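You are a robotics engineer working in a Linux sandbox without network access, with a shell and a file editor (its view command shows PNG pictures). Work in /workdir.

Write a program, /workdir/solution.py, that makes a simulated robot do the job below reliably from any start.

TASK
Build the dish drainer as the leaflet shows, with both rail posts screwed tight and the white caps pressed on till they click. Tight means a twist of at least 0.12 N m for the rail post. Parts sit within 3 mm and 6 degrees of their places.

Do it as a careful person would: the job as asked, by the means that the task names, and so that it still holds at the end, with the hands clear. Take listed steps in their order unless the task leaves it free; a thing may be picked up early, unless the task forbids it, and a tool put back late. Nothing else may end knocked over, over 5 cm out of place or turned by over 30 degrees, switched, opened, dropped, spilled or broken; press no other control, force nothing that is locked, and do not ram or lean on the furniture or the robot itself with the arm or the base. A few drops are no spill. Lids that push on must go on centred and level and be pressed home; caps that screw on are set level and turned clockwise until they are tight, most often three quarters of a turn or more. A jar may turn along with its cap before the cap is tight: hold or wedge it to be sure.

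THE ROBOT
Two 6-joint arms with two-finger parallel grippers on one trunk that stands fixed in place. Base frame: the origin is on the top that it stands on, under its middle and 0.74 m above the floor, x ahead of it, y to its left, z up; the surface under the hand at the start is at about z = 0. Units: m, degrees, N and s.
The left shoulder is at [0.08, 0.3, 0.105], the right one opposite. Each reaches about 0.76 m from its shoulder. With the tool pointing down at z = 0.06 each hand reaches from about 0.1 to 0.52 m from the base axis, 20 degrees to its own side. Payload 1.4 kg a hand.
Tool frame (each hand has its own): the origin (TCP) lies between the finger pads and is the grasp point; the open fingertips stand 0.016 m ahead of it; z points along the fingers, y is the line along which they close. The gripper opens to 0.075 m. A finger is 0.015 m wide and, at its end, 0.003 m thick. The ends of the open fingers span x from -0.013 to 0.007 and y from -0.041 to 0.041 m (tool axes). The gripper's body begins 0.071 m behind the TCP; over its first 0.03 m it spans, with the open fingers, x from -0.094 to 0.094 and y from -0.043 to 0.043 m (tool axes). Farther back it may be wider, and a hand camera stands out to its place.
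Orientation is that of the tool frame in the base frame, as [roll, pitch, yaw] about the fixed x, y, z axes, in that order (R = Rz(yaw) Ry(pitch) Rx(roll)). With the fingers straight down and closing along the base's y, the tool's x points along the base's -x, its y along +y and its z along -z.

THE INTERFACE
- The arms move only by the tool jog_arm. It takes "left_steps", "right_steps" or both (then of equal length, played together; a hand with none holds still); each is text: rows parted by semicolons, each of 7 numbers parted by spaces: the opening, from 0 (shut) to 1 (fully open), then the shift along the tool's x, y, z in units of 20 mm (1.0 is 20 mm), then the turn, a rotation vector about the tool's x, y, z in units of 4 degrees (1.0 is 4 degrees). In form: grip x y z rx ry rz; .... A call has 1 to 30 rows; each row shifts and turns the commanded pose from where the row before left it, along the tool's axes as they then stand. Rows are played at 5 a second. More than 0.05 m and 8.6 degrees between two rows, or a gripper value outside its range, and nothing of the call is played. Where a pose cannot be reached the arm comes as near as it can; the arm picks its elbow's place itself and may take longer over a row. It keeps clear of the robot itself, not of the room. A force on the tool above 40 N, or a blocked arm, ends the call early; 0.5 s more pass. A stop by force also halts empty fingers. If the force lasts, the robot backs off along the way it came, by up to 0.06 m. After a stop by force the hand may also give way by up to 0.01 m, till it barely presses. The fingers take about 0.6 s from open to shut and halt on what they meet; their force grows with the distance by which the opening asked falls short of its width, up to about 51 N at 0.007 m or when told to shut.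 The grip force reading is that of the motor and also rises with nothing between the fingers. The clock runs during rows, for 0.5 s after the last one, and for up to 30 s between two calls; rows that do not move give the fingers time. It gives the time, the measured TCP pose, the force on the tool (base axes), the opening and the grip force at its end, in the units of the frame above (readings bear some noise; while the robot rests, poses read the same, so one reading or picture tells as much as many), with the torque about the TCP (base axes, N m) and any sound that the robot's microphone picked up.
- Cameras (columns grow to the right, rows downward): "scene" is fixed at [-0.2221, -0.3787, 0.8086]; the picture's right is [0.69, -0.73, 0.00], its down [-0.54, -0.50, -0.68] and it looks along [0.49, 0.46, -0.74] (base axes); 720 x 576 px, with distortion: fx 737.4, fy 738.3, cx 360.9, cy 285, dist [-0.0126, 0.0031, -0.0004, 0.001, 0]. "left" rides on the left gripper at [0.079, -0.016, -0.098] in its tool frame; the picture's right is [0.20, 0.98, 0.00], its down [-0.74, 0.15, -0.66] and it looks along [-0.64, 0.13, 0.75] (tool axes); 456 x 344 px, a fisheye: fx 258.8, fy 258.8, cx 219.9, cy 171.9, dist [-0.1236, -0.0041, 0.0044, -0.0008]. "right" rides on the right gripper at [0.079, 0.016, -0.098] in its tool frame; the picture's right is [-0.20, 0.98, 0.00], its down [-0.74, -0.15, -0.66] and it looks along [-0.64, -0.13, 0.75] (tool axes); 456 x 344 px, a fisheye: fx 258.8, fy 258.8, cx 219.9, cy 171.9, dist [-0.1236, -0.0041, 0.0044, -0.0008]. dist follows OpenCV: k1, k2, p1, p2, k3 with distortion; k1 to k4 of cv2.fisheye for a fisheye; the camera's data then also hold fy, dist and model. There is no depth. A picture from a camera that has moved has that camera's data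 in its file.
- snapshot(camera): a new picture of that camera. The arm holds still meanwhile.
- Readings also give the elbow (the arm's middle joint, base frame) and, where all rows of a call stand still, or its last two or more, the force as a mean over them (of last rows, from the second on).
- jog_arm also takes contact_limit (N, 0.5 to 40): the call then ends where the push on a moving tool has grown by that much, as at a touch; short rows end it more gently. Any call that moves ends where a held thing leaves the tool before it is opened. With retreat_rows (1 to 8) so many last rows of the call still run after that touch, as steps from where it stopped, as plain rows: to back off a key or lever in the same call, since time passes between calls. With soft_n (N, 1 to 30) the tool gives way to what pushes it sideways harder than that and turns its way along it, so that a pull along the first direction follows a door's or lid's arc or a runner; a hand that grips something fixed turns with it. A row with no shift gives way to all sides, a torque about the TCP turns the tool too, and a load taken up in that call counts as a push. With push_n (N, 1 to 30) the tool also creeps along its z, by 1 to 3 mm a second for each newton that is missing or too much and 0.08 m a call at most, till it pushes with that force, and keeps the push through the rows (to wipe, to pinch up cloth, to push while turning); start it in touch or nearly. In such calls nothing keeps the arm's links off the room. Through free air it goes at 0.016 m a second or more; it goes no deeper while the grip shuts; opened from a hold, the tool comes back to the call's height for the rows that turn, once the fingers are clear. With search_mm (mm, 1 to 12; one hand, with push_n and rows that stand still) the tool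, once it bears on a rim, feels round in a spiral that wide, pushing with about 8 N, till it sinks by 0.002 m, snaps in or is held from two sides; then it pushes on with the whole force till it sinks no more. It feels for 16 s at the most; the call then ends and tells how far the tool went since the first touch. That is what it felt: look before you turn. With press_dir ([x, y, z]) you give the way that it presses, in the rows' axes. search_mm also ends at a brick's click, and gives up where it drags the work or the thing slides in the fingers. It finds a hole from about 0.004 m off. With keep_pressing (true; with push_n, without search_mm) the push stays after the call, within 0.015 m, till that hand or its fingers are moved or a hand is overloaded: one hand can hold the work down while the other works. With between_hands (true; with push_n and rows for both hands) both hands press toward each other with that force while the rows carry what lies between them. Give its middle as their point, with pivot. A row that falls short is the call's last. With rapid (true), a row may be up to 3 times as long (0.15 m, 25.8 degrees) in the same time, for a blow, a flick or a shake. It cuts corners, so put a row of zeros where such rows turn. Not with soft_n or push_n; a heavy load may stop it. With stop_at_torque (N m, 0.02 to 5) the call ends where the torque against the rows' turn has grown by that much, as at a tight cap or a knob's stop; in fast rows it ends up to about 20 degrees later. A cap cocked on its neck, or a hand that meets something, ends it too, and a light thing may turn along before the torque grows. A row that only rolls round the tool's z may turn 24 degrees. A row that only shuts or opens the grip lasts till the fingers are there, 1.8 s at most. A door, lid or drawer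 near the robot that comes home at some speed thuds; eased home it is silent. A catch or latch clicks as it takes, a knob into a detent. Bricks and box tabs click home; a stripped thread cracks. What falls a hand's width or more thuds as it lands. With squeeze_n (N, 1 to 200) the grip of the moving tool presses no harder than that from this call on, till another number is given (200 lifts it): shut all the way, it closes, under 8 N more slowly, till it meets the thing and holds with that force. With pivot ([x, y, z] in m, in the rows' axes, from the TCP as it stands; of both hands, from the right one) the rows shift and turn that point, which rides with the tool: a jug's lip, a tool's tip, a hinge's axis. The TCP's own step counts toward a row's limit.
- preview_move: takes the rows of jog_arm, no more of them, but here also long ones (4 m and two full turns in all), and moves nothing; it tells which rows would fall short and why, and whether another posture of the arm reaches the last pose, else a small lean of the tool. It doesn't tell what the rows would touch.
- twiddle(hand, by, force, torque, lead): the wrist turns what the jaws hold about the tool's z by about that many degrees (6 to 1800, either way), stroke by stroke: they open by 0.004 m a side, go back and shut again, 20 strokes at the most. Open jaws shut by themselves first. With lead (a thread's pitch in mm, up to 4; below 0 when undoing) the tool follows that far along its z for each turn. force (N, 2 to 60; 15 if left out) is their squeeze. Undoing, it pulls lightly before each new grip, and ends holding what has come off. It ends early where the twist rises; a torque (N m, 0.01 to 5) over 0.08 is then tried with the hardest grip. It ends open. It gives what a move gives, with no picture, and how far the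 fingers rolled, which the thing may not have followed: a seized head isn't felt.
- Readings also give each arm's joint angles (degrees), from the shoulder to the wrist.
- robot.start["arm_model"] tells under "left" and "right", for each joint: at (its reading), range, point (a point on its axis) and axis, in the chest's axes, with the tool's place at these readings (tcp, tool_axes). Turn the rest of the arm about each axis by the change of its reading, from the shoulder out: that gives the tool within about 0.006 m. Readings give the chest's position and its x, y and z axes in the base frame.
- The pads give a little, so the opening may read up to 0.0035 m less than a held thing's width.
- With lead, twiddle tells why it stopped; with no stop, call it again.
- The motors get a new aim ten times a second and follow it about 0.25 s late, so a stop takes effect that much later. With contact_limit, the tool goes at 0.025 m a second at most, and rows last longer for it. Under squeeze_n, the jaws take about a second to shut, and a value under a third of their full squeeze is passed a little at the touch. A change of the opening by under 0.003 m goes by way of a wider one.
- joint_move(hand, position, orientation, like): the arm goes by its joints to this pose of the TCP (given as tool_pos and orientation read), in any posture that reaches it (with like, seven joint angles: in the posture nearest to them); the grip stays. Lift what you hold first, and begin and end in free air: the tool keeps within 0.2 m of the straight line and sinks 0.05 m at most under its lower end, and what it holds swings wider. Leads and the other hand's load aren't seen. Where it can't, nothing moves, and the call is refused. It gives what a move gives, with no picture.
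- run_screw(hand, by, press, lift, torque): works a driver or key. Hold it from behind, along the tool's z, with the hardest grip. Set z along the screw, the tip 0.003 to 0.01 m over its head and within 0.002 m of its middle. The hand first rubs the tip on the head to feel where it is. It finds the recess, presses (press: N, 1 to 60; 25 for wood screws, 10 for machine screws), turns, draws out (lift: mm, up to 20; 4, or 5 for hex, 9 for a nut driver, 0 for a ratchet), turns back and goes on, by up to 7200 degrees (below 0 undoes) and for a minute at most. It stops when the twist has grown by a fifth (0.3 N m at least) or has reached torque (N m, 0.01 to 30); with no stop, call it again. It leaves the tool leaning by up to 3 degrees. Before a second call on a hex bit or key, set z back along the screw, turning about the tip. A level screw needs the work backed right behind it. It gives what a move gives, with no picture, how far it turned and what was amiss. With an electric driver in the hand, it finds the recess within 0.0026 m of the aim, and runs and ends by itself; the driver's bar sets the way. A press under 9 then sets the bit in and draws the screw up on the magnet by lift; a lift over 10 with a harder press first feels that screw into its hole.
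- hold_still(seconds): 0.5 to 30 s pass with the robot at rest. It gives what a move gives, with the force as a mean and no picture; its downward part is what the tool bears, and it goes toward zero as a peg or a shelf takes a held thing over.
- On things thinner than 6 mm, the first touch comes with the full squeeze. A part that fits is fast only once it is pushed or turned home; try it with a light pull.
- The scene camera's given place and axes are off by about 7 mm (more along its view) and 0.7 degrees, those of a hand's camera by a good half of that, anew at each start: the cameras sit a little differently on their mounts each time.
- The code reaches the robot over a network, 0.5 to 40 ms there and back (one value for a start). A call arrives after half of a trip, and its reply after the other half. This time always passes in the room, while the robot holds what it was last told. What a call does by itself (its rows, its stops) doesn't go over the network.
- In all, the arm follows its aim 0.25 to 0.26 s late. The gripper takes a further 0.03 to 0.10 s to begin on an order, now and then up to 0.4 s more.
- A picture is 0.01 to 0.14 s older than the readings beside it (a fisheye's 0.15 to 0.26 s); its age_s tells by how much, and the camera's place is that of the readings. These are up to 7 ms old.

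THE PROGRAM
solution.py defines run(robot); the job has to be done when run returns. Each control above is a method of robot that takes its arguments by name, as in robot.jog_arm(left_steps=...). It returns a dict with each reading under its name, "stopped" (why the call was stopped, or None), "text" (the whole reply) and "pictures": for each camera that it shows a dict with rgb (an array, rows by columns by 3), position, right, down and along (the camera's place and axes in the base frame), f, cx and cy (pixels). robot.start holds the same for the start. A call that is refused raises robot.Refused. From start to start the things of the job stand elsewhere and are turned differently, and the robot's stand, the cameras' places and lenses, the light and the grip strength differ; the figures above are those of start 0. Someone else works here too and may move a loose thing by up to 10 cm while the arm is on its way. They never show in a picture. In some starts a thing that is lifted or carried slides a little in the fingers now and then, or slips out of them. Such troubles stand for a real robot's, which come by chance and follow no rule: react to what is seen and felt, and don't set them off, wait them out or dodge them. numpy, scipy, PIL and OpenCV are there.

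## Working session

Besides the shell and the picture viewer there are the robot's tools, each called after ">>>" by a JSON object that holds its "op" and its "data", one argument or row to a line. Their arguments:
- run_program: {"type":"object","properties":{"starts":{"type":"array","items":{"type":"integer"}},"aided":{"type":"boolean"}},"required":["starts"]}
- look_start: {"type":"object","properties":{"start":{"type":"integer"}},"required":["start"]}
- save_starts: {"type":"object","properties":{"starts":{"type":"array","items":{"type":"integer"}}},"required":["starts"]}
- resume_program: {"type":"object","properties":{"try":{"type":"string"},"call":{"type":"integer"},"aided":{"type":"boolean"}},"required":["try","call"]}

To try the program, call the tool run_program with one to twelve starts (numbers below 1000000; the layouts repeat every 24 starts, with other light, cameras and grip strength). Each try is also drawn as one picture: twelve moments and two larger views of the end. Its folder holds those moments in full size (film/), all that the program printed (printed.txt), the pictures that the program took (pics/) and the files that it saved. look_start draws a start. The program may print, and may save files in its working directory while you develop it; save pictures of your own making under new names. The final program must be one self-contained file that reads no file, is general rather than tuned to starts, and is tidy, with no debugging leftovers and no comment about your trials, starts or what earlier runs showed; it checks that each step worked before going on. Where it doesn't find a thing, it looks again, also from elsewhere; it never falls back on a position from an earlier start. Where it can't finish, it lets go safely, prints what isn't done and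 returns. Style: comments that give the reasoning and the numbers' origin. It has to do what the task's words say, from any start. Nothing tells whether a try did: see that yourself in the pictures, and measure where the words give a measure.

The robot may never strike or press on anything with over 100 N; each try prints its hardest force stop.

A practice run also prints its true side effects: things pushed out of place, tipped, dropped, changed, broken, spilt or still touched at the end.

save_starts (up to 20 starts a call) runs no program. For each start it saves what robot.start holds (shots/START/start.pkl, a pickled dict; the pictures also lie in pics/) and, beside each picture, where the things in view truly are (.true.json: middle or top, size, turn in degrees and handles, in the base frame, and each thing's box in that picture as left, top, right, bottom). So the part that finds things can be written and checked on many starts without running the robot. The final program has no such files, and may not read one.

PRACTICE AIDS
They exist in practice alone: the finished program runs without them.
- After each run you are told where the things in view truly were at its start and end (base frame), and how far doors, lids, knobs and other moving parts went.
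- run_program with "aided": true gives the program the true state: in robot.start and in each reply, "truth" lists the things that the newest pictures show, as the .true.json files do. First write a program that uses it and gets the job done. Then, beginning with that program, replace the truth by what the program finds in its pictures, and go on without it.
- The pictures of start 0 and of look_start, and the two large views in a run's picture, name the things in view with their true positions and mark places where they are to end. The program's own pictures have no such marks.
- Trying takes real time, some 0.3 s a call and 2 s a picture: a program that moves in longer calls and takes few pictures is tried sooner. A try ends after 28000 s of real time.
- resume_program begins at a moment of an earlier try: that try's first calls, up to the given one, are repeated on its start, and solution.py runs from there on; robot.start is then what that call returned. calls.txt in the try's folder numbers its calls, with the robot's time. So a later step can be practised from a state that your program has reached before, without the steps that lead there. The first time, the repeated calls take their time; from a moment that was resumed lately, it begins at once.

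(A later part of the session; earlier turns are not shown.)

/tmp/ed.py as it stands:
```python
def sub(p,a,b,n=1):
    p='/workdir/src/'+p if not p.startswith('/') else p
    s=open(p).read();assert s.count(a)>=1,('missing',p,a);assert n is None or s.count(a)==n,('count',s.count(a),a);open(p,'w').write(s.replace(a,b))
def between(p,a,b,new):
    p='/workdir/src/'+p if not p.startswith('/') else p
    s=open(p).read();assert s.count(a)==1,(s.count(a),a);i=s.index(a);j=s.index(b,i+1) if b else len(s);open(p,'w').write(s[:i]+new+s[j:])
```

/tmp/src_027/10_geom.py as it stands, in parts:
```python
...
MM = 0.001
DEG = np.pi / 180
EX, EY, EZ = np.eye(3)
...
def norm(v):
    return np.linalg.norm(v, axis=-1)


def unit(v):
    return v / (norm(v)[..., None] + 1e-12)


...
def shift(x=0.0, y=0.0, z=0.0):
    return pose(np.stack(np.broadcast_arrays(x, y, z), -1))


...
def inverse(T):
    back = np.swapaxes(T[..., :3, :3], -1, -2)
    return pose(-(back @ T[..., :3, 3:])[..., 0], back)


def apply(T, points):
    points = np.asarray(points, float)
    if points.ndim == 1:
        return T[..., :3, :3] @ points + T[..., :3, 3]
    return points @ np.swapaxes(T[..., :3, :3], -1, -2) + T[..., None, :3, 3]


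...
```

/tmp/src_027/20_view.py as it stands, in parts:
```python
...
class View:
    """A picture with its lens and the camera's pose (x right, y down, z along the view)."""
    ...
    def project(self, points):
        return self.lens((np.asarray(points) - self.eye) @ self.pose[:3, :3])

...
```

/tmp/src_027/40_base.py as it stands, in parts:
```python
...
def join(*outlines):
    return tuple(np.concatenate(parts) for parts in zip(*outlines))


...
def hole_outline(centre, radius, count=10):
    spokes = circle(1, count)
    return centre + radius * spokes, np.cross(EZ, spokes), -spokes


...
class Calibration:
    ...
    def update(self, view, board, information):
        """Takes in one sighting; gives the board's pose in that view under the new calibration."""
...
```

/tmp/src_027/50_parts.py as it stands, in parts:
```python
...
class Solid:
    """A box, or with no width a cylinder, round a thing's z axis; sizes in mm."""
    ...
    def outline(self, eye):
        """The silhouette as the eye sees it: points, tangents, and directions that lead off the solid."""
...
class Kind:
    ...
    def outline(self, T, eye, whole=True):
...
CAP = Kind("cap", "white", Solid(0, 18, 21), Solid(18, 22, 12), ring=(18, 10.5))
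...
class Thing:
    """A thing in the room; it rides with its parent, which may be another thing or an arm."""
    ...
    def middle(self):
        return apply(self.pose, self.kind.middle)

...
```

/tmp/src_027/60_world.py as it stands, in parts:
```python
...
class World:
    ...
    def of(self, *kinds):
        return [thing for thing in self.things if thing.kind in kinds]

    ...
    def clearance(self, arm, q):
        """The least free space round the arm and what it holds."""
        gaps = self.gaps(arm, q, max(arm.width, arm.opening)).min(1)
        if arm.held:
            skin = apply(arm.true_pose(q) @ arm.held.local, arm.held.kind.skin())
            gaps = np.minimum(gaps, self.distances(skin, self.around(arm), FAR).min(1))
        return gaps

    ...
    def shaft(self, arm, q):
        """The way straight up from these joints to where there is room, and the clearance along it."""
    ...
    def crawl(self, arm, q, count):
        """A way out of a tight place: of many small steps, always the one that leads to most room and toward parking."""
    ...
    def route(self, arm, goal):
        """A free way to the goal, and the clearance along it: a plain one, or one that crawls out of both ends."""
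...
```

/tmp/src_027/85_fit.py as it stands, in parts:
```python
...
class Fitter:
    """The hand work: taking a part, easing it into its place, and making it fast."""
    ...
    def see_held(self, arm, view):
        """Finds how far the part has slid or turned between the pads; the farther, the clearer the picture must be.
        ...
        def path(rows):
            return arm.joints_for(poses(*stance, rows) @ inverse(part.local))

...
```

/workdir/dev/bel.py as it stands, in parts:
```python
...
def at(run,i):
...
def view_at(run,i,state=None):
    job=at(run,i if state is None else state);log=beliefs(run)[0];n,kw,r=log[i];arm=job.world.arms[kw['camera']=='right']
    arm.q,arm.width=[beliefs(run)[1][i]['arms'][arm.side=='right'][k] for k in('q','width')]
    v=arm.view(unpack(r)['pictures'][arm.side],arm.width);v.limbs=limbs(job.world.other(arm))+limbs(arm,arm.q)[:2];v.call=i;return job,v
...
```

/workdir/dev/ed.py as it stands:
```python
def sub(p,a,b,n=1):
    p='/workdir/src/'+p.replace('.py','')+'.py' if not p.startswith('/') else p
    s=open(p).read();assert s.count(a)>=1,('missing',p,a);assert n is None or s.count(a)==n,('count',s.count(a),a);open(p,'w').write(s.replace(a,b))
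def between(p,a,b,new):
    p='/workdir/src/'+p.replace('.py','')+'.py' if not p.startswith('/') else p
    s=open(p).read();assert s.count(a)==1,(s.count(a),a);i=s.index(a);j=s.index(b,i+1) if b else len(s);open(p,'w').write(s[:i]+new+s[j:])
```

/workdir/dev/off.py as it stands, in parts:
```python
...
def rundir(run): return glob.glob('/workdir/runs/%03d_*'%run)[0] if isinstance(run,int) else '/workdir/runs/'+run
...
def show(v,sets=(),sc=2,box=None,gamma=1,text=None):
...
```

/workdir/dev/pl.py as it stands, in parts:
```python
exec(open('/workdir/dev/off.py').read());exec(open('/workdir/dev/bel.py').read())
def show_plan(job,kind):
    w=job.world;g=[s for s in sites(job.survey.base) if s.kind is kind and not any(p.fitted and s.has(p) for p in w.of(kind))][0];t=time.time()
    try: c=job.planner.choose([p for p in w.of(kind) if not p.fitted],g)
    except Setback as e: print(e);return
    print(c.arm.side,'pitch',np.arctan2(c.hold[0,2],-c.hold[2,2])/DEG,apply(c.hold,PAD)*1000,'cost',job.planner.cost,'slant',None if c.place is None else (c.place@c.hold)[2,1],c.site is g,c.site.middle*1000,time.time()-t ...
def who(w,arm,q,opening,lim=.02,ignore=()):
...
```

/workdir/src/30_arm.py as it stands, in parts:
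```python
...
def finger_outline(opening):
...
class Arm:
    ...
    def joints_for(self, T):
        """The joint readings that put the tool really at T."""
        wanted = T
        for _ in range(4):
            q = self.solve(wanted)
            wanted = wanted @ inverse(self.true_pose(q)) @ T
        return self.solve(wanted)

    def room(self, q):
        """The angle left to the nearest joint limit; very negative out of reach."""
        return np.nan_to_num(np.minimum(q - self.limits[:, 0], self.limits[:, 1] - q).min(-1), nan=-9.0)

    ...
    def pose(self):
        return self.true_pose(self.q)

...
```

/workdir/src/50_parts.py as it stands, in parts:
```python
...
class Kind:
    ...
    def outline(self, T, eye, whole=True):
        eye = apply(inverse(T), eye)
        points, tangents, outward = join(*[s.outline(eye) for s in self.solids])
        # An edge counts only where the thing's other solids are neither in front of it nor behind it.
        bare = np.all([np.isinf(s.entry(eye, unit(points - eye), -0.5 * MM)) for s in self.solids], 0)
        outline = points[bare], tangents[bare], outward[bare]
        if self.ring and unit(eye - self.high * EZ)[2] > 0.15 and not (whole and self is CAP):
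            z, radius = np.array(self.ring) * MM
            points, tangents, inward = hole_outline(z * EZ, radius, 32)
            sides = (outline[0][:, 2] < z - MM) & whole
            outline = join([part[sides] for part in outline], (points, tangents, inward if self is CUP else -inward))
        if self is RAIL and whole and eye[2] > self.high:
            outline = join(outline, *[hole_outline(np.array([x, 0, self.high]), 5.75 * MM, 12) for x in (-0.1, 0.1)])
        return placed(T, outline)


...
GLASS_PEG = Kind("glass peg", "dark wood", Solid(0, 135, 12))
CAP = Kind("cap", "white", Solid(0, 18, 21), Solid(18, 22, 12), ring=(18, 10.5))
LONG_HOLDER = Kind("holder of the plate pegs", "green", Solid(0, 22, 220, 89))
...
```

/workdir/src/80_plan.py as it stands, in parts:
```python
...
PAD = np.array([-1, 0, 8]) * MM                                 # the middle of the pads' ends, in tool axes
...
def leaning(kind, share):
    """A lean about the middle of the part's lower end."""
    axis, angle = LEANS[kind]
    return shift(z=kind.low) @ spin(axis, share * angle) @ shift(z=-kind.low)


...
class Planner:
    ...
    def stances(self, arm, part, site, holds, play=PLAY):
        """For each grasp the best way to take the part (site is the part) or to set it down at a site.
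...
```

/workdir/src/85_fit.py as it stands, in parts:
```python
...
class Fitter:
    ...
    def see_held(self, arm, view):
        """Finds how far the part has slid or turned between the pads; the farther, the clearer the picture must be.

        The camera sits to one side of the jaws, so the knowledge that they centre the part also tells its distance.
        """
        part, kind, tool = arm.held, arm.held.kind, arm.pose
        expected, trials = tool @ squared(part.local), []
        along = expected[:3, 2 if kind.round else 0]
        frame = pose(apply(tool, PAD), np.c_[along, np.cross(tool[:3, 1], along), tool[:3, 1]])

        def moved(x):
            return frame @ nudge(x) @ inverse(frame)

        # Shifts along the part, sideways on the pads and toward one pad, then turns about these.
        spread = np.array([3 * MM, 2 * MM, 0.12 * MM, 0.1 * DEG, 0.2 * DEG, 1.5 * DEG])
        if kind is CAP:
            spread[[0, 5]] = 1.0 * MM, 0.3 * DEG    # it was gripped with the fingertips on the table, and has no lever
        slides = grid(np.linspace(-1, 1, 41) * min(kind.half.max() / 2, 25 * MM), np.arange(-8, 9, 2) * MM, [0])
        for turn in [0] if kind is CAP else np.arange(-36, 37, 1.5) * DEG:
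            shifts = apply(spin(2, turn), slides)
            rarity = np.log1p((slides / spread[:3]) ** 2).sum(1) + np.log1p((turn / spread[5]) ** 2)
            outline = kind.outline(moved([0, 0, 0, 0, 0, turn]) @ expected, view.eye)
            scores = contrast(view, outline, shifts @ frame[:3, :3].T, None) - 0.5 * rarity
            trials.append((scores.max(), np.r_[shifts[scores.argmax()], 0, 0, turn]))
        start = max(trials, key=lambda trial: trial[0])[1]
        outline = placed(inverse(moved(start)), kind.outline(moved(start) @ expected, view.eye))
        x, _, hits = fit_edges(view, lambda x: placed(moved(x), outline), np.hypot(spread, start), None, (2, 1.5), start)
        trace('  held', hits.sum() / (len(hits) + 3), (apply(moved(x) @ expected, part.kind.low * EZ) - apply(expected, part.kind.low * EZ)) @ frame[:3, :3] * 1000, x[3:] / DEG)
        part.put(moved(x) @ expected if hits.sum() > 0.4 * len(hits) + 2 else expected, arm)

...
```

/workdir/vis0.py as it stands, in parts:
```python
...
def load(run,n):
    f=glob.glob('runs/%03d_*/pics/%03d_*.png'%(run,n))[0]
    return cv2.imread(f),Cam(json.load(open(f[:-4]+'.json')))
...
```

View /workdir/v/m.png

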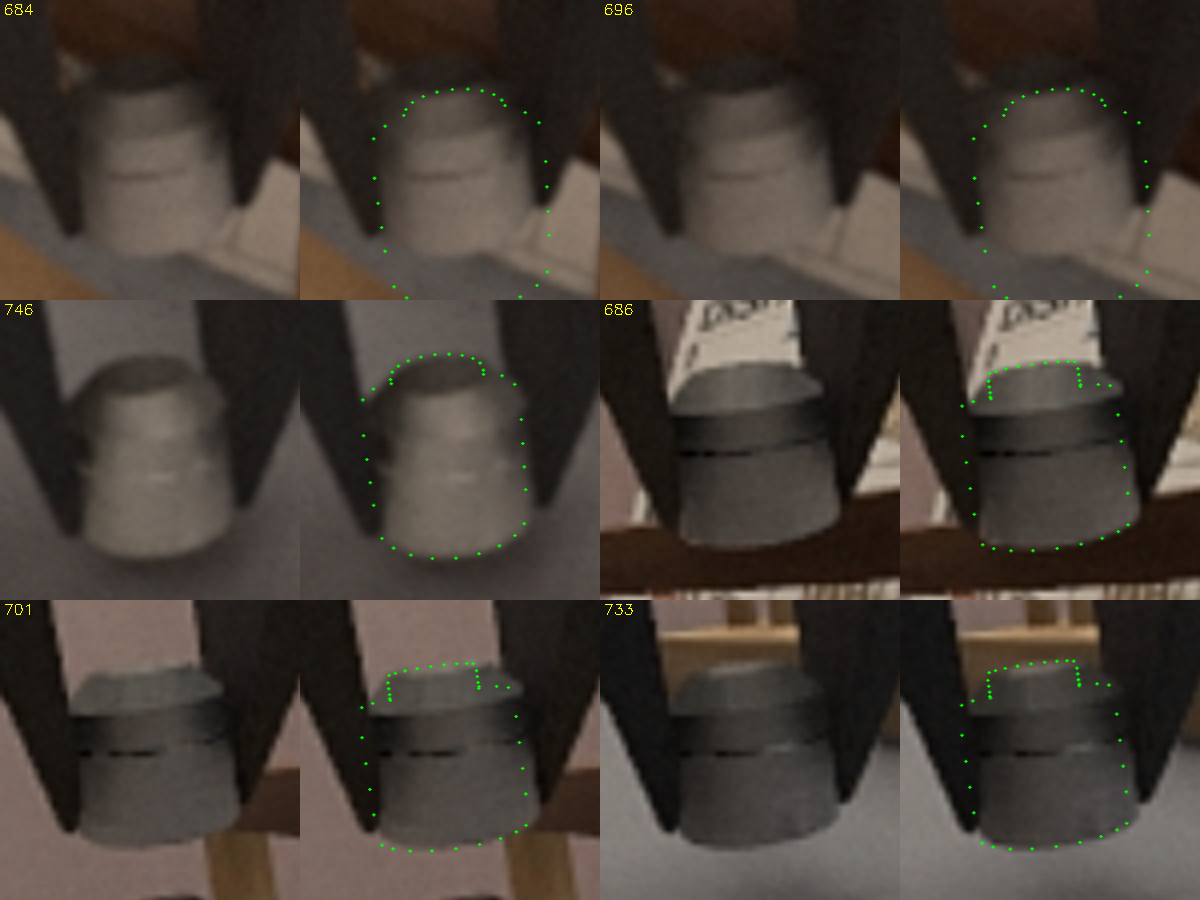

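```bash
cd /workdir && cat > dev/caps.py <<'E'
import re,glob,sys
for d in sorted(sum([glob.glob('/workdir/runs/'+p) for p in sys.argv[1:]],[])):
    cur=None;out=[]
    for l in open(d+'/out.txt'):
        m=re.match(r'\[(\d+)\] (.*?) (left|right) pitch (\S+)',l)
        if m: cur=dict(c=m[1],side=m[3][0],pitch=round(float(m[4])),held=[],n=0,ok=0,at='',snap=[],land=[]) if m[2]=='cap' else None;out+=[cur] if cur else []
        elif cur:
            v=[float(x) for x in re.findall(r'-?\d+\.\d*',l)]
            if ' held ' in l and l[0]=='[': cur['held'].append('%.2f/%.1f/%.1f'%tuple(v[:3]));cur['snap'].append(l[1:l.index(']')])
            elif ' offer ' in l: cur['n']+=1;cur['k']=0
            elif ' end ' in l:
                cur['k']+=1
                if cur['n']==1 and cur['k']<3: cur['land'].append('%.0f,%.0f,%.0f'%tuple(v[:3]))
            elif 'pressed' in l and 'True' in l: cur['ok']='%.0fN z%.1f'%(v[0],v[3])
    for o in out:
        if o['held']: print(d[-11:].strip('/'),o['snap'][0],o['side'],o['pitch'],o['held'][0],*o['land'],'n',o['n'],o['ok'])
E
python3 dev/caps.py '026_*' '027_*'
```

```text
026_start0 741 r 34 0.77/2.0/1.9 -6,1,-1 16,-2,-7 n 1 6N z-0.9
026_start0 771 r 34 0.59/-0.2/2.5 -5,-0,-3 15,-2,-8 n 1 6N z-1.0
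026_start0 798 l 26 0.37/4.3/-1.2 -7,2,-2 15,0,-4 n 4 6N z-2.0
026_start1 705 l 26 0.45/1.6/-0.2 0,-0,-7 17,2,-9 n 1 6N z-1.8
026_start1 734 l 42 0.50/-0.2/0.5 -3,1,-4 17,2,-10 n 1 6N z-1.4
026_start1 764 r 42 0.57/-5.2/-0.6 -3,-0,-6 15,2,-8 n 1 0
026_start10 646 l 26 0.56/-0.5/4.3 -5,0,-4 14,1,-10 n 1 6N z-2.6
026_start10 675 l 26 0.70/0.5/4.1 -6,0,-4 14,2,-9 n 1 6N z-1.9
026_start10 703 l -30 0.60/1.1/0.8 -5,2,-1 16,-3,-5 n 1 6N z-0.5
026_start17 648 r 34 0.61/0.2/3.4 -9,2,-1 12,1,-4 n 1 6N z-0.8
026_start17 679 r 26 0.57/0.5/-0.0 -8,2,-1 15,0,-4 n 1 6N z-0.9
026_start17 709 r 26 0.65/-0.2/2.5 -7,1,-2 16,-0,-8 n 1 6N z-1.1
026_start2 648 r 34 0.76/0.2/4.3 -3,-1,-3 15,3,-8 n 1 6N z-1.7
026_start2 679 r 26 0.53/0.7/1.7 -2,-1,-1 16,2,-6 n 1 6N z-0.0
026_start2 707 r -14 0.67/0.9/0.8 -5,2,-1 15,-1,-6 n 1 6N z-0.9
026_start22 666 l 26 0.64/-0.2/4.4 -2,0,-4 15,-3,-9 n 1 6N z-2.3
026_start22 696 l 26 0.62/-0.2/2.5 -3,1,-4 15,-2,-9 n 1 6N z-2.6
026_start22 725 l 26 0.71/-1.0/2.9 -3,1,-4 15,-1,-9 n 1 6N z-2.1
026_start4 727 l 34 0.58/0.6/2.2 -5,-1,-2 15,0,-9 n 1 6N z-2.2
026_start4 768 r 26 0.67/-0.5/4.3 -8,0,-1 14,2,-6 n 1 6N z-0.5
026_start4 798 r 42 0.73/-0.4/8.2 -8,1,-1 14,1,-8 n 1 6N z-0.9
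026_start5 773 l 26 0.50/1.0/0.7 -4,1,-1 18,-2,-6 n 1 6N z-2.0
026_start5 803 r 26 0.71/-0.2/3.4 -4,-0,-1 16,2,-6 n 1 6N z-0.8
026_start6 664 l 26 0.57/1.8/-0.9 -6,0,-0 14,-1,-1 n 3 6N z-0.7
026_start6 709 r 26 0.75/-0.1/3.8 -6,1,-2 15,-1,-7 n 1 6N z-0.8
026_start6 737 l -30 0.50/1.1/0.2 -6,1,-1 13,-5,-4 n 1 6N z-0.2
026_start7 714 l 26 0.50/0.7/-0.1 -5,-1,-2 18,-0,-5 n 1 6N z-1.0
026_start7 741 l 34 0.57/1.0/0.2 -6,0,-1 16,-0,-3 n 3 6N z-1.1
026_start7 781 r 26 0.48/1.6/0.2 -6,0,-0 17,-1,-4 n 1 6N z0.7
027_start11 704 l 26 0.68/-0.1/4.4 -4,-1,-2 15,1,-8 n 1 6N z-2.0
027_start11 736 r 26 0.62/0.6/0.6 -5,-0,-1 16,1,-6 n 1 6N z-0.2
027_start11 790 l 34 0.46/1.2/2.3 -5,-0,-2 16,1,-8 n 1 6N z-1.2
027_start14 684 r 26 0.45/-0.6/-8.8 -5,1,-4 11,-1,-13 n 6 0
027_start14 761 l 26 0.54/-0.1/2.1 -6,0,-1 15,1,-7 n 1 6N z-0.9
027_start14 793 r 26 0.73/0.1/3.8 -5,1,-2 15,-3,-7 n 1 6N z-1.3
027_start14 824 r 26 0.27/-4.4/-0.6 -6,-1,-1 17,-1,-5 n 1 6N z-0.9
027_start16 686 r 42 0.73/1.0/3.9 -3,-0,-1 13,3,-2 n 1 0
027_start16 701 r 42 0.52/-0.4/1.3 -4,-1,-0 13,6,-2 n 3 0
027_start16 733 r 42 0.73/1.1/-3.2 n 0 0
027_start16 760 l 26 0.68/0.4/1.9 -5,-0,-2 15,-2,-7 n 1 6N z-1.4
027_start16 794 l 34 0.54/0.8/2.0 -5,-0,-2 15,-2,-7 n 1 6N z-0.6
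027_start23 731 l 42 0.67/-0.4/8.7 -6,0,-1 15,-1,-3 n 2 6N z-1.8
027_start23 775 l 34 0.57/-0.6/9.9 -5,1,-4 10,-1,-10 n 1 6N z-2.5
027_start23 806 l -30 0.73/0.3/1.2 -6,-1,-2 16,2,-7 n 1 6N z-1.2
027_start3 715 l 26 0.73/0.2/3.4 -6,-1,-3 15,-1,-8 n 1 6N z-1.8
027_start3 776 l 26 0.73/0.9/2.2 -7,0,-1 16,0,-7 n 1 6N z-1.7
027_start3 804 l 26 0.57/0.5/1.7 -5,-0,-2 17,2,-8 n 1 6N z-1.6
027_start8 700 l 26 0.67/-0.2/3.6 -5,-0,-3 15,1,-8 n 1 6N z-3.0
027_start8 729 l 42 0.40/0.7/1.7 -6,1,-2 17,-3,-8 n 1 6N z-1.6
027_start8 759 r 42 0.70/-0.6/5.6 -5,-1,-3 14,0,-10 n 1 6N z-2.7
027_start9 685 r 42 0.73/1.8/-0.1 -6,0,-1 15,-0,-8 n 1 6N z-0.6
027_start9 715 l 26 0.50/-0.3/4.3 -5,1,-2 17,-2,-8 n 1 6N z-2.1
027_start9 745 l 34 0.63/-0.8/5.9 -6,-0,-3 16,-0,-9 n 1 6N z-1.7
```

```bash
cd /workdir && sed -n 60,151p src/20_view.py
```

```text
            angles = np.linspace(0, 1.5, 1500)
            radii = (self.lens(np.stack([np.sin(angles), 0 * angles, np.cos(angles)], -1)) - self.centre) / self.focal
            t = np.interp(norm(m), radii[:, 0], angles)[..., None]
            d = np.concatenate([unit(m) * np.sin(t), np.cos(t)], -1)
        else:
            d = np.concatenate([m, np.ones_like(m[..., :1])], -1)
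            for _ in range(6):
                d[..., :2] += m - (self.lens(d) - self.centre) / self.focal
        return unit(d) @ self.pose[:3, :3].T

    def on_level(self, pixels, z):
        """Where the rays of these pixels come down to the height z."""
        d = self.rays(pixels)
        return self.eye + d * ((z - self.eye[2]) / np.minimum(d[..., 2], -1e-3))[..., None]


def sample(image, pixels):
    """Bilinear values of an image at pixels; a last axis of channels is kept."""
    at = [pixels[..., 1], pixels[..., 0]]
    if image.ndim == 2:
        return map_coordinates(image, at, order=1, mode="nearest")
    return np.stack([map_coordinates(image[..., c], at, order=1, mode="nearest") for c in range(image.shape[2])], -1)


def edge_normals(view, points, tangents, outward):
    """Pixels of outline points, and the picture's unit normals that point off the thing."""
    pixels = view.project(points)
    along = unit(view.project(points + 1e-4 * tangents) - pixels)
    normals = np.stack([along[..., 1], -along[..., 0]], -1)
    side = ((view.project(points + 1e-4 * outward) - pixels) * normals).sum(-1)
    return pixels, normals * np.where(side < 0, -1, 1)[..., None]


def find_edges(view, pixels, normals, reach, likeness):
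    """The offset along each normal of the best colour edge near by, and a weight from 0 to 1 for it.

    likeness is an image that is high on the thing; only edges at which it falls outward count.
    """
    steps = np.arange(-reach - 1.5, reach + 1.51, 0.5)
    line = pixels[:, None] + steps[:, None] * normals[:, None]
    colour = sample(view.smooth, line)
    slope = norm(colour[:, 2:] - colour[:, :-2])
    before, peak, after = slope[:, :-2], slope[:, 1:-1], slope[:, 2:]
    steps, line = steps[2:-2], line[:, 2:-2]
    merit = np.where((peak >= before) & (peak > after) & (peak > 3), peak / (peak + 15), 0)
    if likeness is not None:
        fall = sample(likeness, line - 2 * normals[:, None]) - sample(likeness, line + 2 * normals[:, None])
        merit = merit * np.clip(fall / 0.15, 0, 1)
    rows, best = np.arange(len(pixels)), (merit * np.exp(-(steps / reach) ** 2)).argmax(1)
    before, peak, after = before[rows, best], peak[rows, best], after[rows, best]
    offset = steps[best] + np.clip(0.25 * (after - before) / np.maximum(2 * peak - before - after, 1e-6), -0.5, 0.5)
    return offset, merit[rows, best]


def fit_edges(view, outline, spread, likeness, reaches=(5, 3, 2, 1.5), start=None, usable=None):
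    """Fits the numbers x of outline(x) -> (points, tangents, outward) to the picture's edges.

    spread is how far each number may be from zero. Gives x, what the edges alone tell about x
    (an information matrix), and for each usable outline point whether an edge confirms it.
    """
    x = np.zeros(len(spread)) if start is None else np.array(start, float)
    prior = np.diag(np.asarray(spread, float) ** -2)
    for reach in reaches:
        points, tangents, outward = outline(x)
        pixels, normals = edge_normals(view, points, tangents, outward)
        seen = view.shows(pixels) if usable is None else view.shows(pixels) & usable(points)
        offset, merit = find_edges(view, pixels, normals, reach, likeness)
        edges, merit = pixels + offset[:, None] * normals, merit * seen
        miss, J = jacobian(lambda y: ((view.project(outline(y)[0]) - edges) * normals).sum(1), x)
        step = np.zeros(len(x))
        for width in (reach, 0.5 * reach, 0.25 * reach, 0.25 * reach):
            weight = merit / (1 + ((miss + J @ step) / width) ** 2) ** 2 / EDGE_NOISE ** 2
            information = J.T @ (weight[:, None] * J)
            step = -np.linalg.solve(information + prior, J.T @ (weight * miss) + prior @ x)
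        x = x + step
    return x, information, ((np.abs(miss + J @ step) < 1.0) & (merit > 0.15))[seen]


def contrast(view, outline, shifts, likeness):
    """For each shift of an outline, how clearly the thing is inside it and something else outside."""
    points, tangents, outward = outline
    normals = edge_normals(view, points, tangents, outward)[1]
    pixels = view.project(points + shifts[:, None])
    if likeness is None:
        # Any edge that runs the outline's way counts.
        inside, outside, ahead, behind = [sample(view.smooth, pixels + 1.2 * way * step)
                                          for step in (normals, normals[:, ::-1] * [1, -1]) for way in (-1, 1)]
        edge = np.maximum(norm(inside - outside) - norm(ahead - behind), 0)
        fall = edge / (edge + 15) - 0.3
    else:
        fall = sample(likeness, pixels - 2 * normals) - sample(likeness, pixels + 2 * normals)
    return np.where(view.shows(pixels), np.clip(fall, -0.3, 0.6), -0.1 * (likeness is None)).sum(1)
```

```bash
cd /workdir && ls -d runs/027_start{23,9,3,11} | OMP_NUM_THREADS=1 xargs -P2 -n1 python3 dev/rep.py 2>&1 | grep 027; cat > dev/capset.py <<'E'
exec(open('/workdir/dev/pl.py').read())
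import re
def cap_cases():
    out=[]
    for f in sorted(glob.glob('/tmp/rep/02[67]_*.pkl')):
        run=os.path.basename(f)[:-4];cur=None
        for l in open(rundir(run)+'/out.txt'):
            m=re.match(r'\[(\d+)\] (.*?) (left|right) pitch (\S+)',l)
            if m: cur=dict(run=run,pitch=round(float(m[4])),sight=None,held=[]) if m[2]=='cap' else None;out+=[cur] if cur else []
            elif cur and l[0]=='[':
                c=int(l[1:l.index(']')])
                if 'sight cap' in l and not cur['sight']: cur['sight']=c
                if ' held ' in l: cur['held'].append(c);cur.setdefault('side',float(re.findall(r'-?\d+\.\d*',l)[2]))
    return [o for o in out if o['sight']]
E
cat > /tmp/c.py <<'E'
exec(open('/workdir/dev/capset.py').read())
ims=[]
for o in cap_cases():
    job,v=view_at(o['run'],o['sight']);a=v.arm;p=min(job.world.of(CAP),key=lambda p:norm(p.middle-a.pose[:3,3]));m=v.project(p.middle[None])[0]
    ims.append(show(v,[v.project(p.kind.outline(p.pose,v.eye,False)[0])[::2]],3,np.r_[m-25,m+26],.9,'%s %d %s'%(o['run'][2]+'/'+o['run'][9:],o['sight'],o.get('side')))[:150,:150])
ims+=[ims[0]*0]*(-len(ims)%8)
cv2.imwrite('v/m.png',np.vstack([np.hstack(ims[k:k+8]) for k in range(0,len(ims),8)]))
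E
python3 /tmp/c.py
```

```text
027_start11 763 799
027_start23 781 818
027_start3 778 814
027_start9 719 754
```

View /workdir/v/m.png

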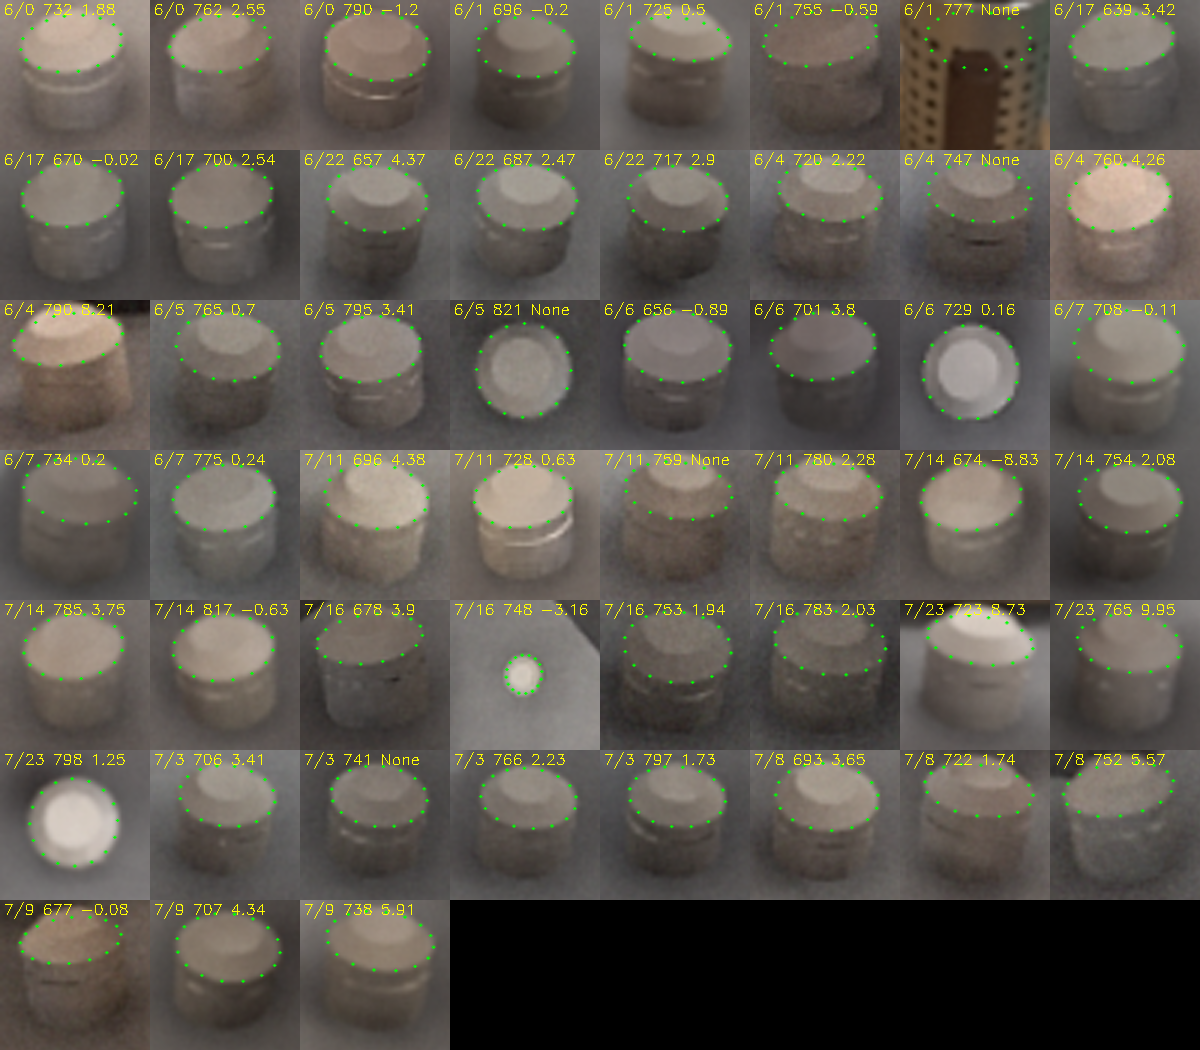

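```bash
cd /workdir && cat > /tmp/c.py <<'E'
exec(open('/workdir/dev/capset.py').read())
D=[]
for o in cap_cases():
    if not o['held']: continue
    job=at(o['run'],o['held'][0]-1);local=[a for a in job.world.arms if a.held][0].held.local.copy()
    for c in o['held'][:2]:
        job,v=view_at(o['run'],c);a=v.arm;T=a.pose;del v.arm,v.limbs
        D.append(dict(name='%s %d'%(o['run'][2]+'/'+o['run'][9:],c),view=v.__dict__,tool=T,local=local,width=a.width,pitch=o['pitch']))
pickle.dump(D,open('/tmp/capheld.pkl','wb'));print(len(D))
E
python3 /tmp/c.py; cat > dev/caph.py <<'E'
exec(open('/workdir/dev/off.py').read())
import types
D=pickle.load(open('/tmp/capheld.pkl','rb'));ims=[];R=[]
def trace(*a): R.append(a)
for d in D:
    v=View.__new__(View);v.__dict__.update(d['view']);arm=types.SimpleNamespace(pose=d['tool']);arm.held=p=Thing(CAP,d['tool']@d['local'],arm)
    Fitter.see_held(None,arm,v);m=v.project(apply(arm.pose,PAD)[None])[0];r=R[-1]
    ims.append(show(v,[v.project(CAP.outline(p.pose,v.eye)[0]),v.project(apply(arm.pose,finger_outline(d['width'])[0]))],2,np.r_[m-37,m+39],.8,'%s %.1f'%(d['name'],r[2][1]))[:150,:150])
    cv2.putText(ims[-1],'%.2f %.1f'%(r[1],r[2][0]),(3,146),0,0.45,(0,255,255),1)
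ims+=[ims[0]*0]*(-len(ims)%8)
cv2.imwrite('v/m.png',np.vstack([np.hstack(ims[k:k+8]) for k in range(0,len(ims),8)]))
print(np.mean([r[1] for r in R]),np.sort([r[2][1] for r in R]).round(1),np.sort([r[2][0] for r in R]).round(1))
E
python3 - <<'E'
exec(open('dev/ed.py').read())
sub('50_parts','Solid(18, 22, 12), ring=(18, 10.5))','Solid(21.5, 22, 12.5), ring=(18, 10.5))')
sub('50_parts','''        if self.ring and unit(eye - self.high * EZ)[2] > 0.15 and not (whole and self is CAP):
''','''        if self is CAP and whole:
            crease = hole_outline(self.ring[0] * MM * EZ, self.half[0], 20)
            outline = join(outline, [part[crease[2] @ unit(eye * [1, 1, 0]) < -0.3] for part in crease])
        elif self.ring and unit(eye - self.high * EZ)[2] > 0.15:
''')
E
grep -n -A8 "def hole_outline\|def line_outline" src/*.py | cut -c1-170; python3 dev/caph.py
```

```text
51
src/40_base.py:22:def hole_outline(centre, radius, count=10):
src/40_base.py-23-    spokes = circle(1, count)
src/40_base.py-24-    return centre + radius * spokes, np.cross(EZ, spokes), -spokes
src/40_base.py-25-
src/40_base.py-26-
src/40_base.py:27:def line_outline(a, b, outward, spacing):
src/40_base.py-28-    count = max(int(norm(b - a) / spacing), 4)
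src/40_base.py-29-    return np.linspace(a, b, count + 2)[1:-1], np.tile(unit(b - a), (count, 1)), np.tile(outward, (count, 1))
src/40_base.py-30-
src/40_base.py-31-
src/40_base.py-32-def top_outline(size, spacing):
src/40_base.py-33-    corners = np.array([(1, 1, 2), (-1, 1, 2), (-1, -1, 2), (1, -1, 2), (1, 1, 2)]) * size / 2
src/40_base.py-34-    return join(*[line_outline(a, b, np.cross(unit(b - a), EZ), spacing) for a, b in zip(corners, corners[1:])])
src/40_base.py-35-
0.5848839735481102 [-6.3 -4.  -0.7 -0.5 -0.1  0.1  0.1  0.2  0.3  0.4  0.4  0.5  0.6  0.6  0.8  0.8  0.9  1.   1.   1.2  1.2  1.3  1.5  1.6  1.6  1.7  1.9  2.   2.2  2.4  2.4  2.5  2.7  2.8  3.1  3.2  3.3  3.4  3.6
  3.6  3.8  3.8  4.   4.2  4.4  5.1  5.2  5.9  7.6  8.3  8.4] [-5.3 -5.2 -2.1 -0.9 -0.6 -0.4 -0.4 -0.3 -0.3 -0.3 -0.3 -0.2 -0.1 -0.1 -0.1 -0.1 -0.1 -0.   0.   0.   0.   0.1  0.1  0.2  0.2  0.2  0.3  0.3  0.4  0.4  0.4  0.5  0.5  0.6  0.6  0.7  0.7  0.9  0.9
  0.9  0.9  0.9  1.   1.   1.1  1.2  1.3  1.4  1.7  1.7  2.2]
```

View /workdir/v/m.png

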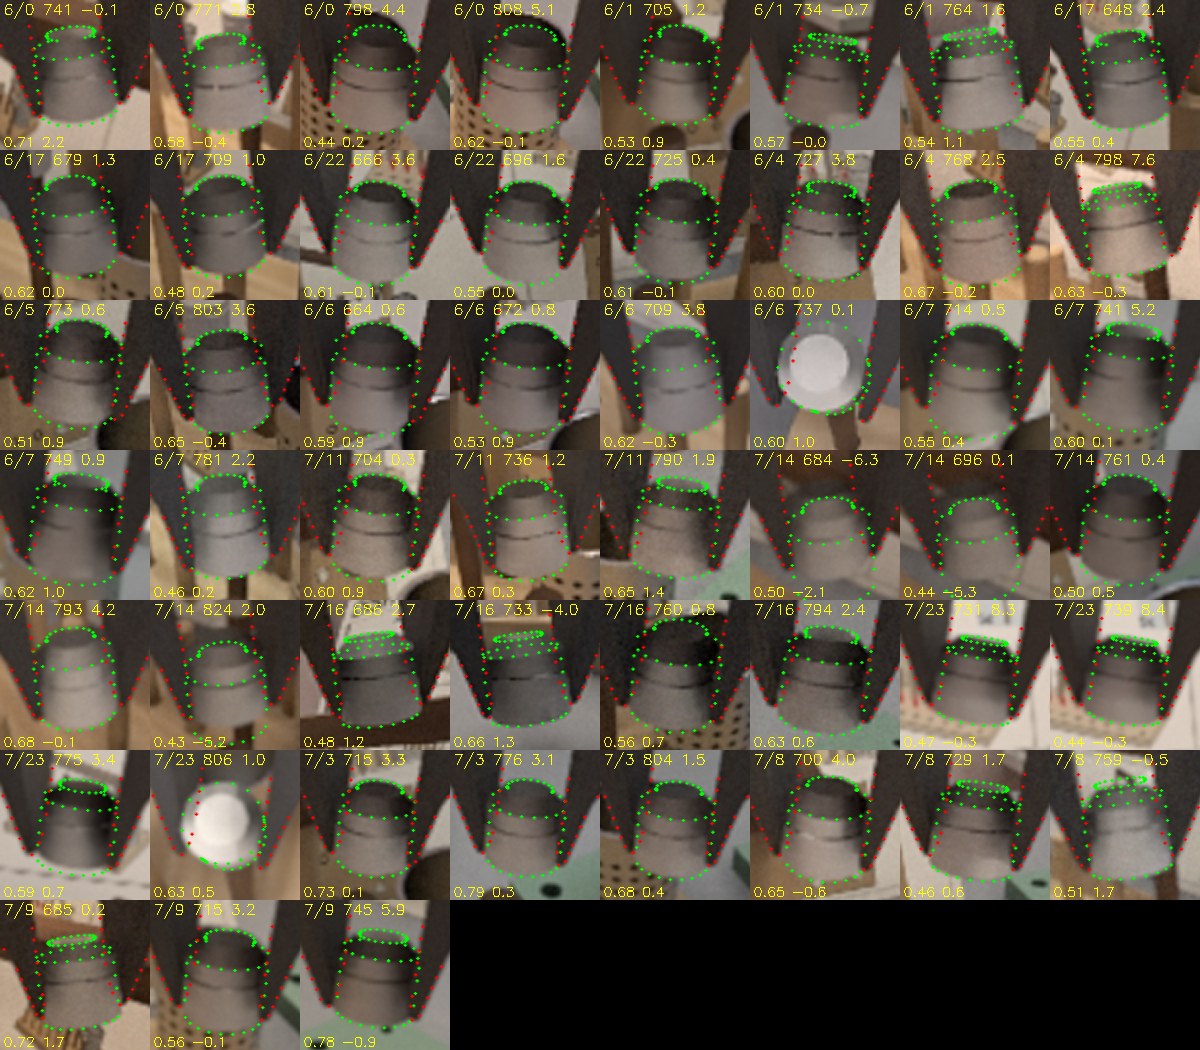

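```bash
cd /workdir && python3 - <<'E'
exec(open('dev/ed.py').read())
sub('50_parts','''            outline = join(outline, [part[crease[2] @ unit(eye * [1, 1, 0]) < -0.3] for part in crease])
''','''            outline = join(outline, [part[crease[2] @ eye < 0] for part in crease])
            # Between the fingers, only its near and far edges tell anything.
            outline = [part[np.abs(outline[0] @ unit(np.cross(eye, EZ))) < 7.5 * MM] for part in outline]
''')
sub('50_parts','crease = hole_outline(self.ring[0] * MM * EZ, self.half[0], 20)','crease = hole_outline(2 * self.middle, self.half[0], 20)')
sub('50_parts','ring=(18, 10.5))','ring=(17, 10.5))')
sub('85_fit','None) - 0.5 * rarity','None) - (1.5 if kind is CAP else 0.5) * rarity')
sub('/workdir/dev/caph.py',"Thing(CAP,d['tool']@d['local'],arm)","Thing(CAP,d['tool']@d['local']@shift(x=.001*np.tan(np.clip(d['pitch']+40,0,72)*DEG)),arm)")
E
python3 dev/caph.py
```

```text
0.5501320821524254 [-2.7 -1.8 -1.1 -1.1 -1.1 -0.9 -0.9 -0.8 -0.7 -0.5 -0.5 -0.4 -0.4 -0.3 -0.2 -0.2 -0.2 -0.2 -0.   0.   0.   0.1  0.1  0.2  0.2  0.2  0.2  0.3  0.3  0.3  0.3  0.4  0.4  0.4  0.5  0.5  0.6  0.7  0.7
  0.7  0.8  0.8  0.9  1.   1.   1.1  1.2  1.3  1.7  1.8  2. ] [-0.7 -0.6 -0.5 -0.5 -0.4 -0.3 -0.3 -0.3 -0.3 -0.2 -0.1 -0.1 -0.1 -0.1  0.   0.   0.   0.   0.   0.1  0.1  0.1  0.1  0.1  0.1  0.1  0.3  0.3  0.3  0.3  0.3  0.3  0.4  0.4  0.4  0.4  0.5  0.5  0.5
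  0.6  0.6  0.6  0.7  0.8  0.8  0.8  0.8  0.9  1.   1.4  2. ]
```

View /workdir/v/m.png

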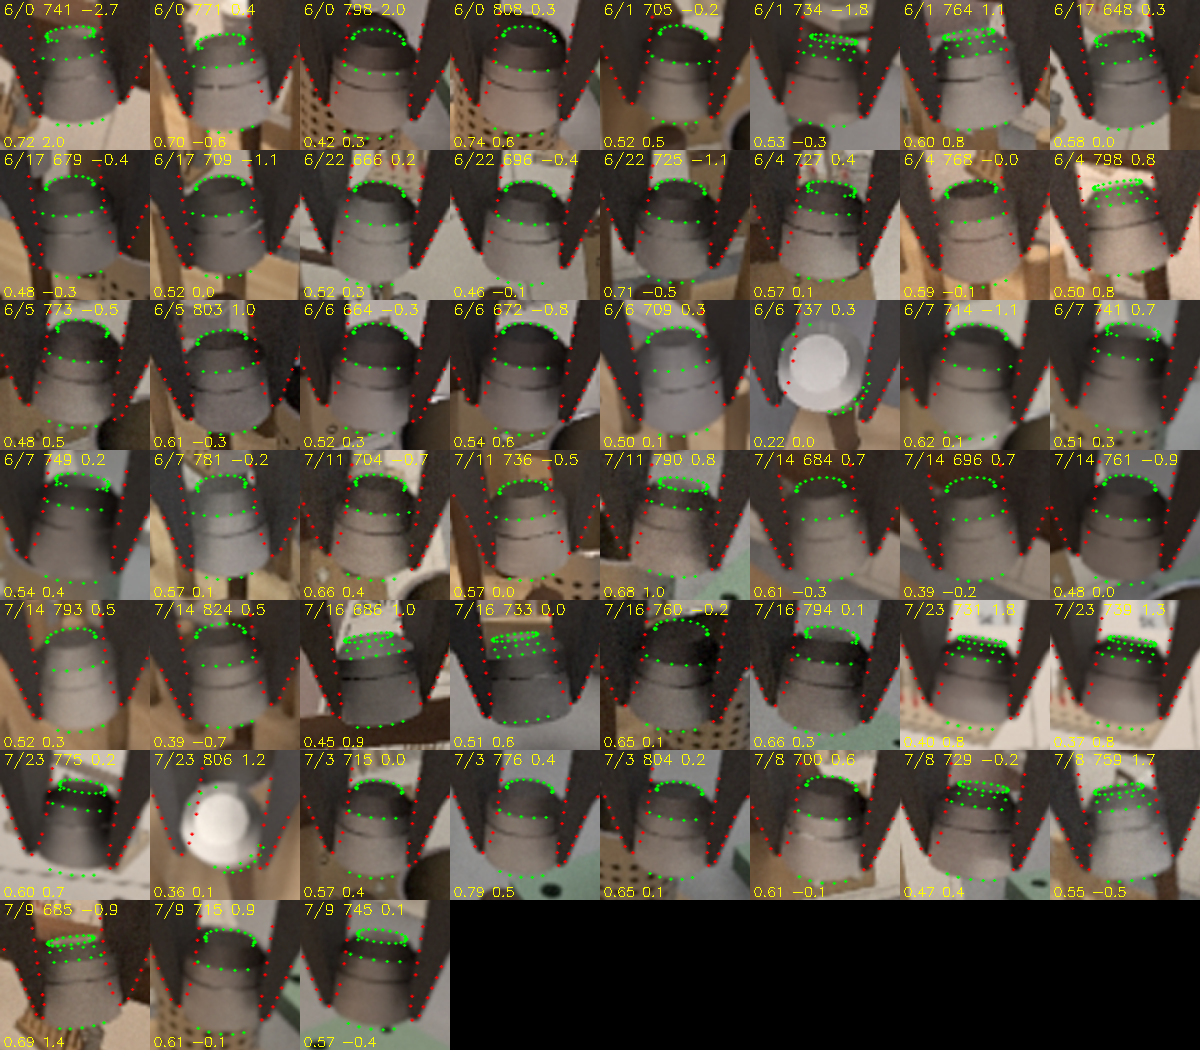

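```bash
cd /workdir && cat > /tmp/c.py <<'E'
exec(open('/workdir/dev/pl.py').read())
job=at('027_start16',695);w=job.world;arm=w.arms[1];c=show_plan(job,CAP)
cost,pl,side=job.planner.stances(arm,c.part,c.site,inverse(c.part.local)[None]);goal=arm.joints_for(shift(z=.026)@pl[0]@leaning(CAP,side[0])@inverse(c.part.local))
p,g=w.shaft(arm,goal);print(arm.q/DEG,goal/DEG,p[-1]/DEG,g*1000,arm.room(goal)/DEG)
print(who(w,arm,arm.q,arm.width));print(who(w,arm,p[-1],arm.width))
print(w.clearance(arm,np.linspace(arm.q,p[-1],8))*1000)
for n in (8,20):
  b=w.crawl(arm,p[-1],n);print(b[1]*1000,b[0][-1]/DEG);o=w.crawl(arm,arm.q,n);print(o[1]*1000,o[0][-1]/DEG)
print(w.route(arm,p[-1])[1]*1000)
E
python3 /tmp/c.py
```

```text
right pitch 42.32936423342144 [-3.4   0.   12.02] cost 2.0582621162228483 slant None True [371.64 123.41 142.  ] 0.1529250144958496
[53.93 26.28 67.1  41.12 -1.15 -2.41] [53.81 47.88 25.26 76.   -0.52 -2.5 ] [53.81 47.88 25.26 76.   -0.52 -2.5 ] [12.56] -0.5032991420192805
[('least', 31, 25.1)]
[('glass peg', 371, 123, 77, 'ball', 62, 18.0), ('held vs', 'glass peg', 371, 123, 77, 12.6), ('least', 62, 18.0)]
[21.58 22.34 22.59 22.24 21.33 19.95 17.6  12.56]
[12.56  9.   20.95 32.28 39.84 40.   40.   40.  ] [51.75 40.58 28.04 71.88 -2.02 -6.33]
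[21.58 32.94 40.   40.   40.   40.   40.   40.  ] [49.94 20.29 64.34 42.18 -0.57 -1.65]
[12.56  8.97 20.84 32.89 39.81 40.   40.   40.   40.   40.   40.   40.   40.   40.   40.   40.   40.   40.   40.   40.  ] [40.71 29.48 31.39 72.8   0.14 -0.66]
[21.58 34.89 40.   40.   40.   40.   40.   40.   40.   40.   40.   40.   40.   40.   40.   40.   40.   40.   40.   40.  ] [38.73 10.97 59.88 46.98  0.61 -2.46]
[21.58 21.83 22.05 22.23 22.38 22.49 22.56 22.59 22.57 22.51 22.41 22.26 22.08 21.85 21.58 21.28 20.95 20.59 20.19 19.76 19.3  18.8  17.87 16.78 15.39 13.97 12.56]
```

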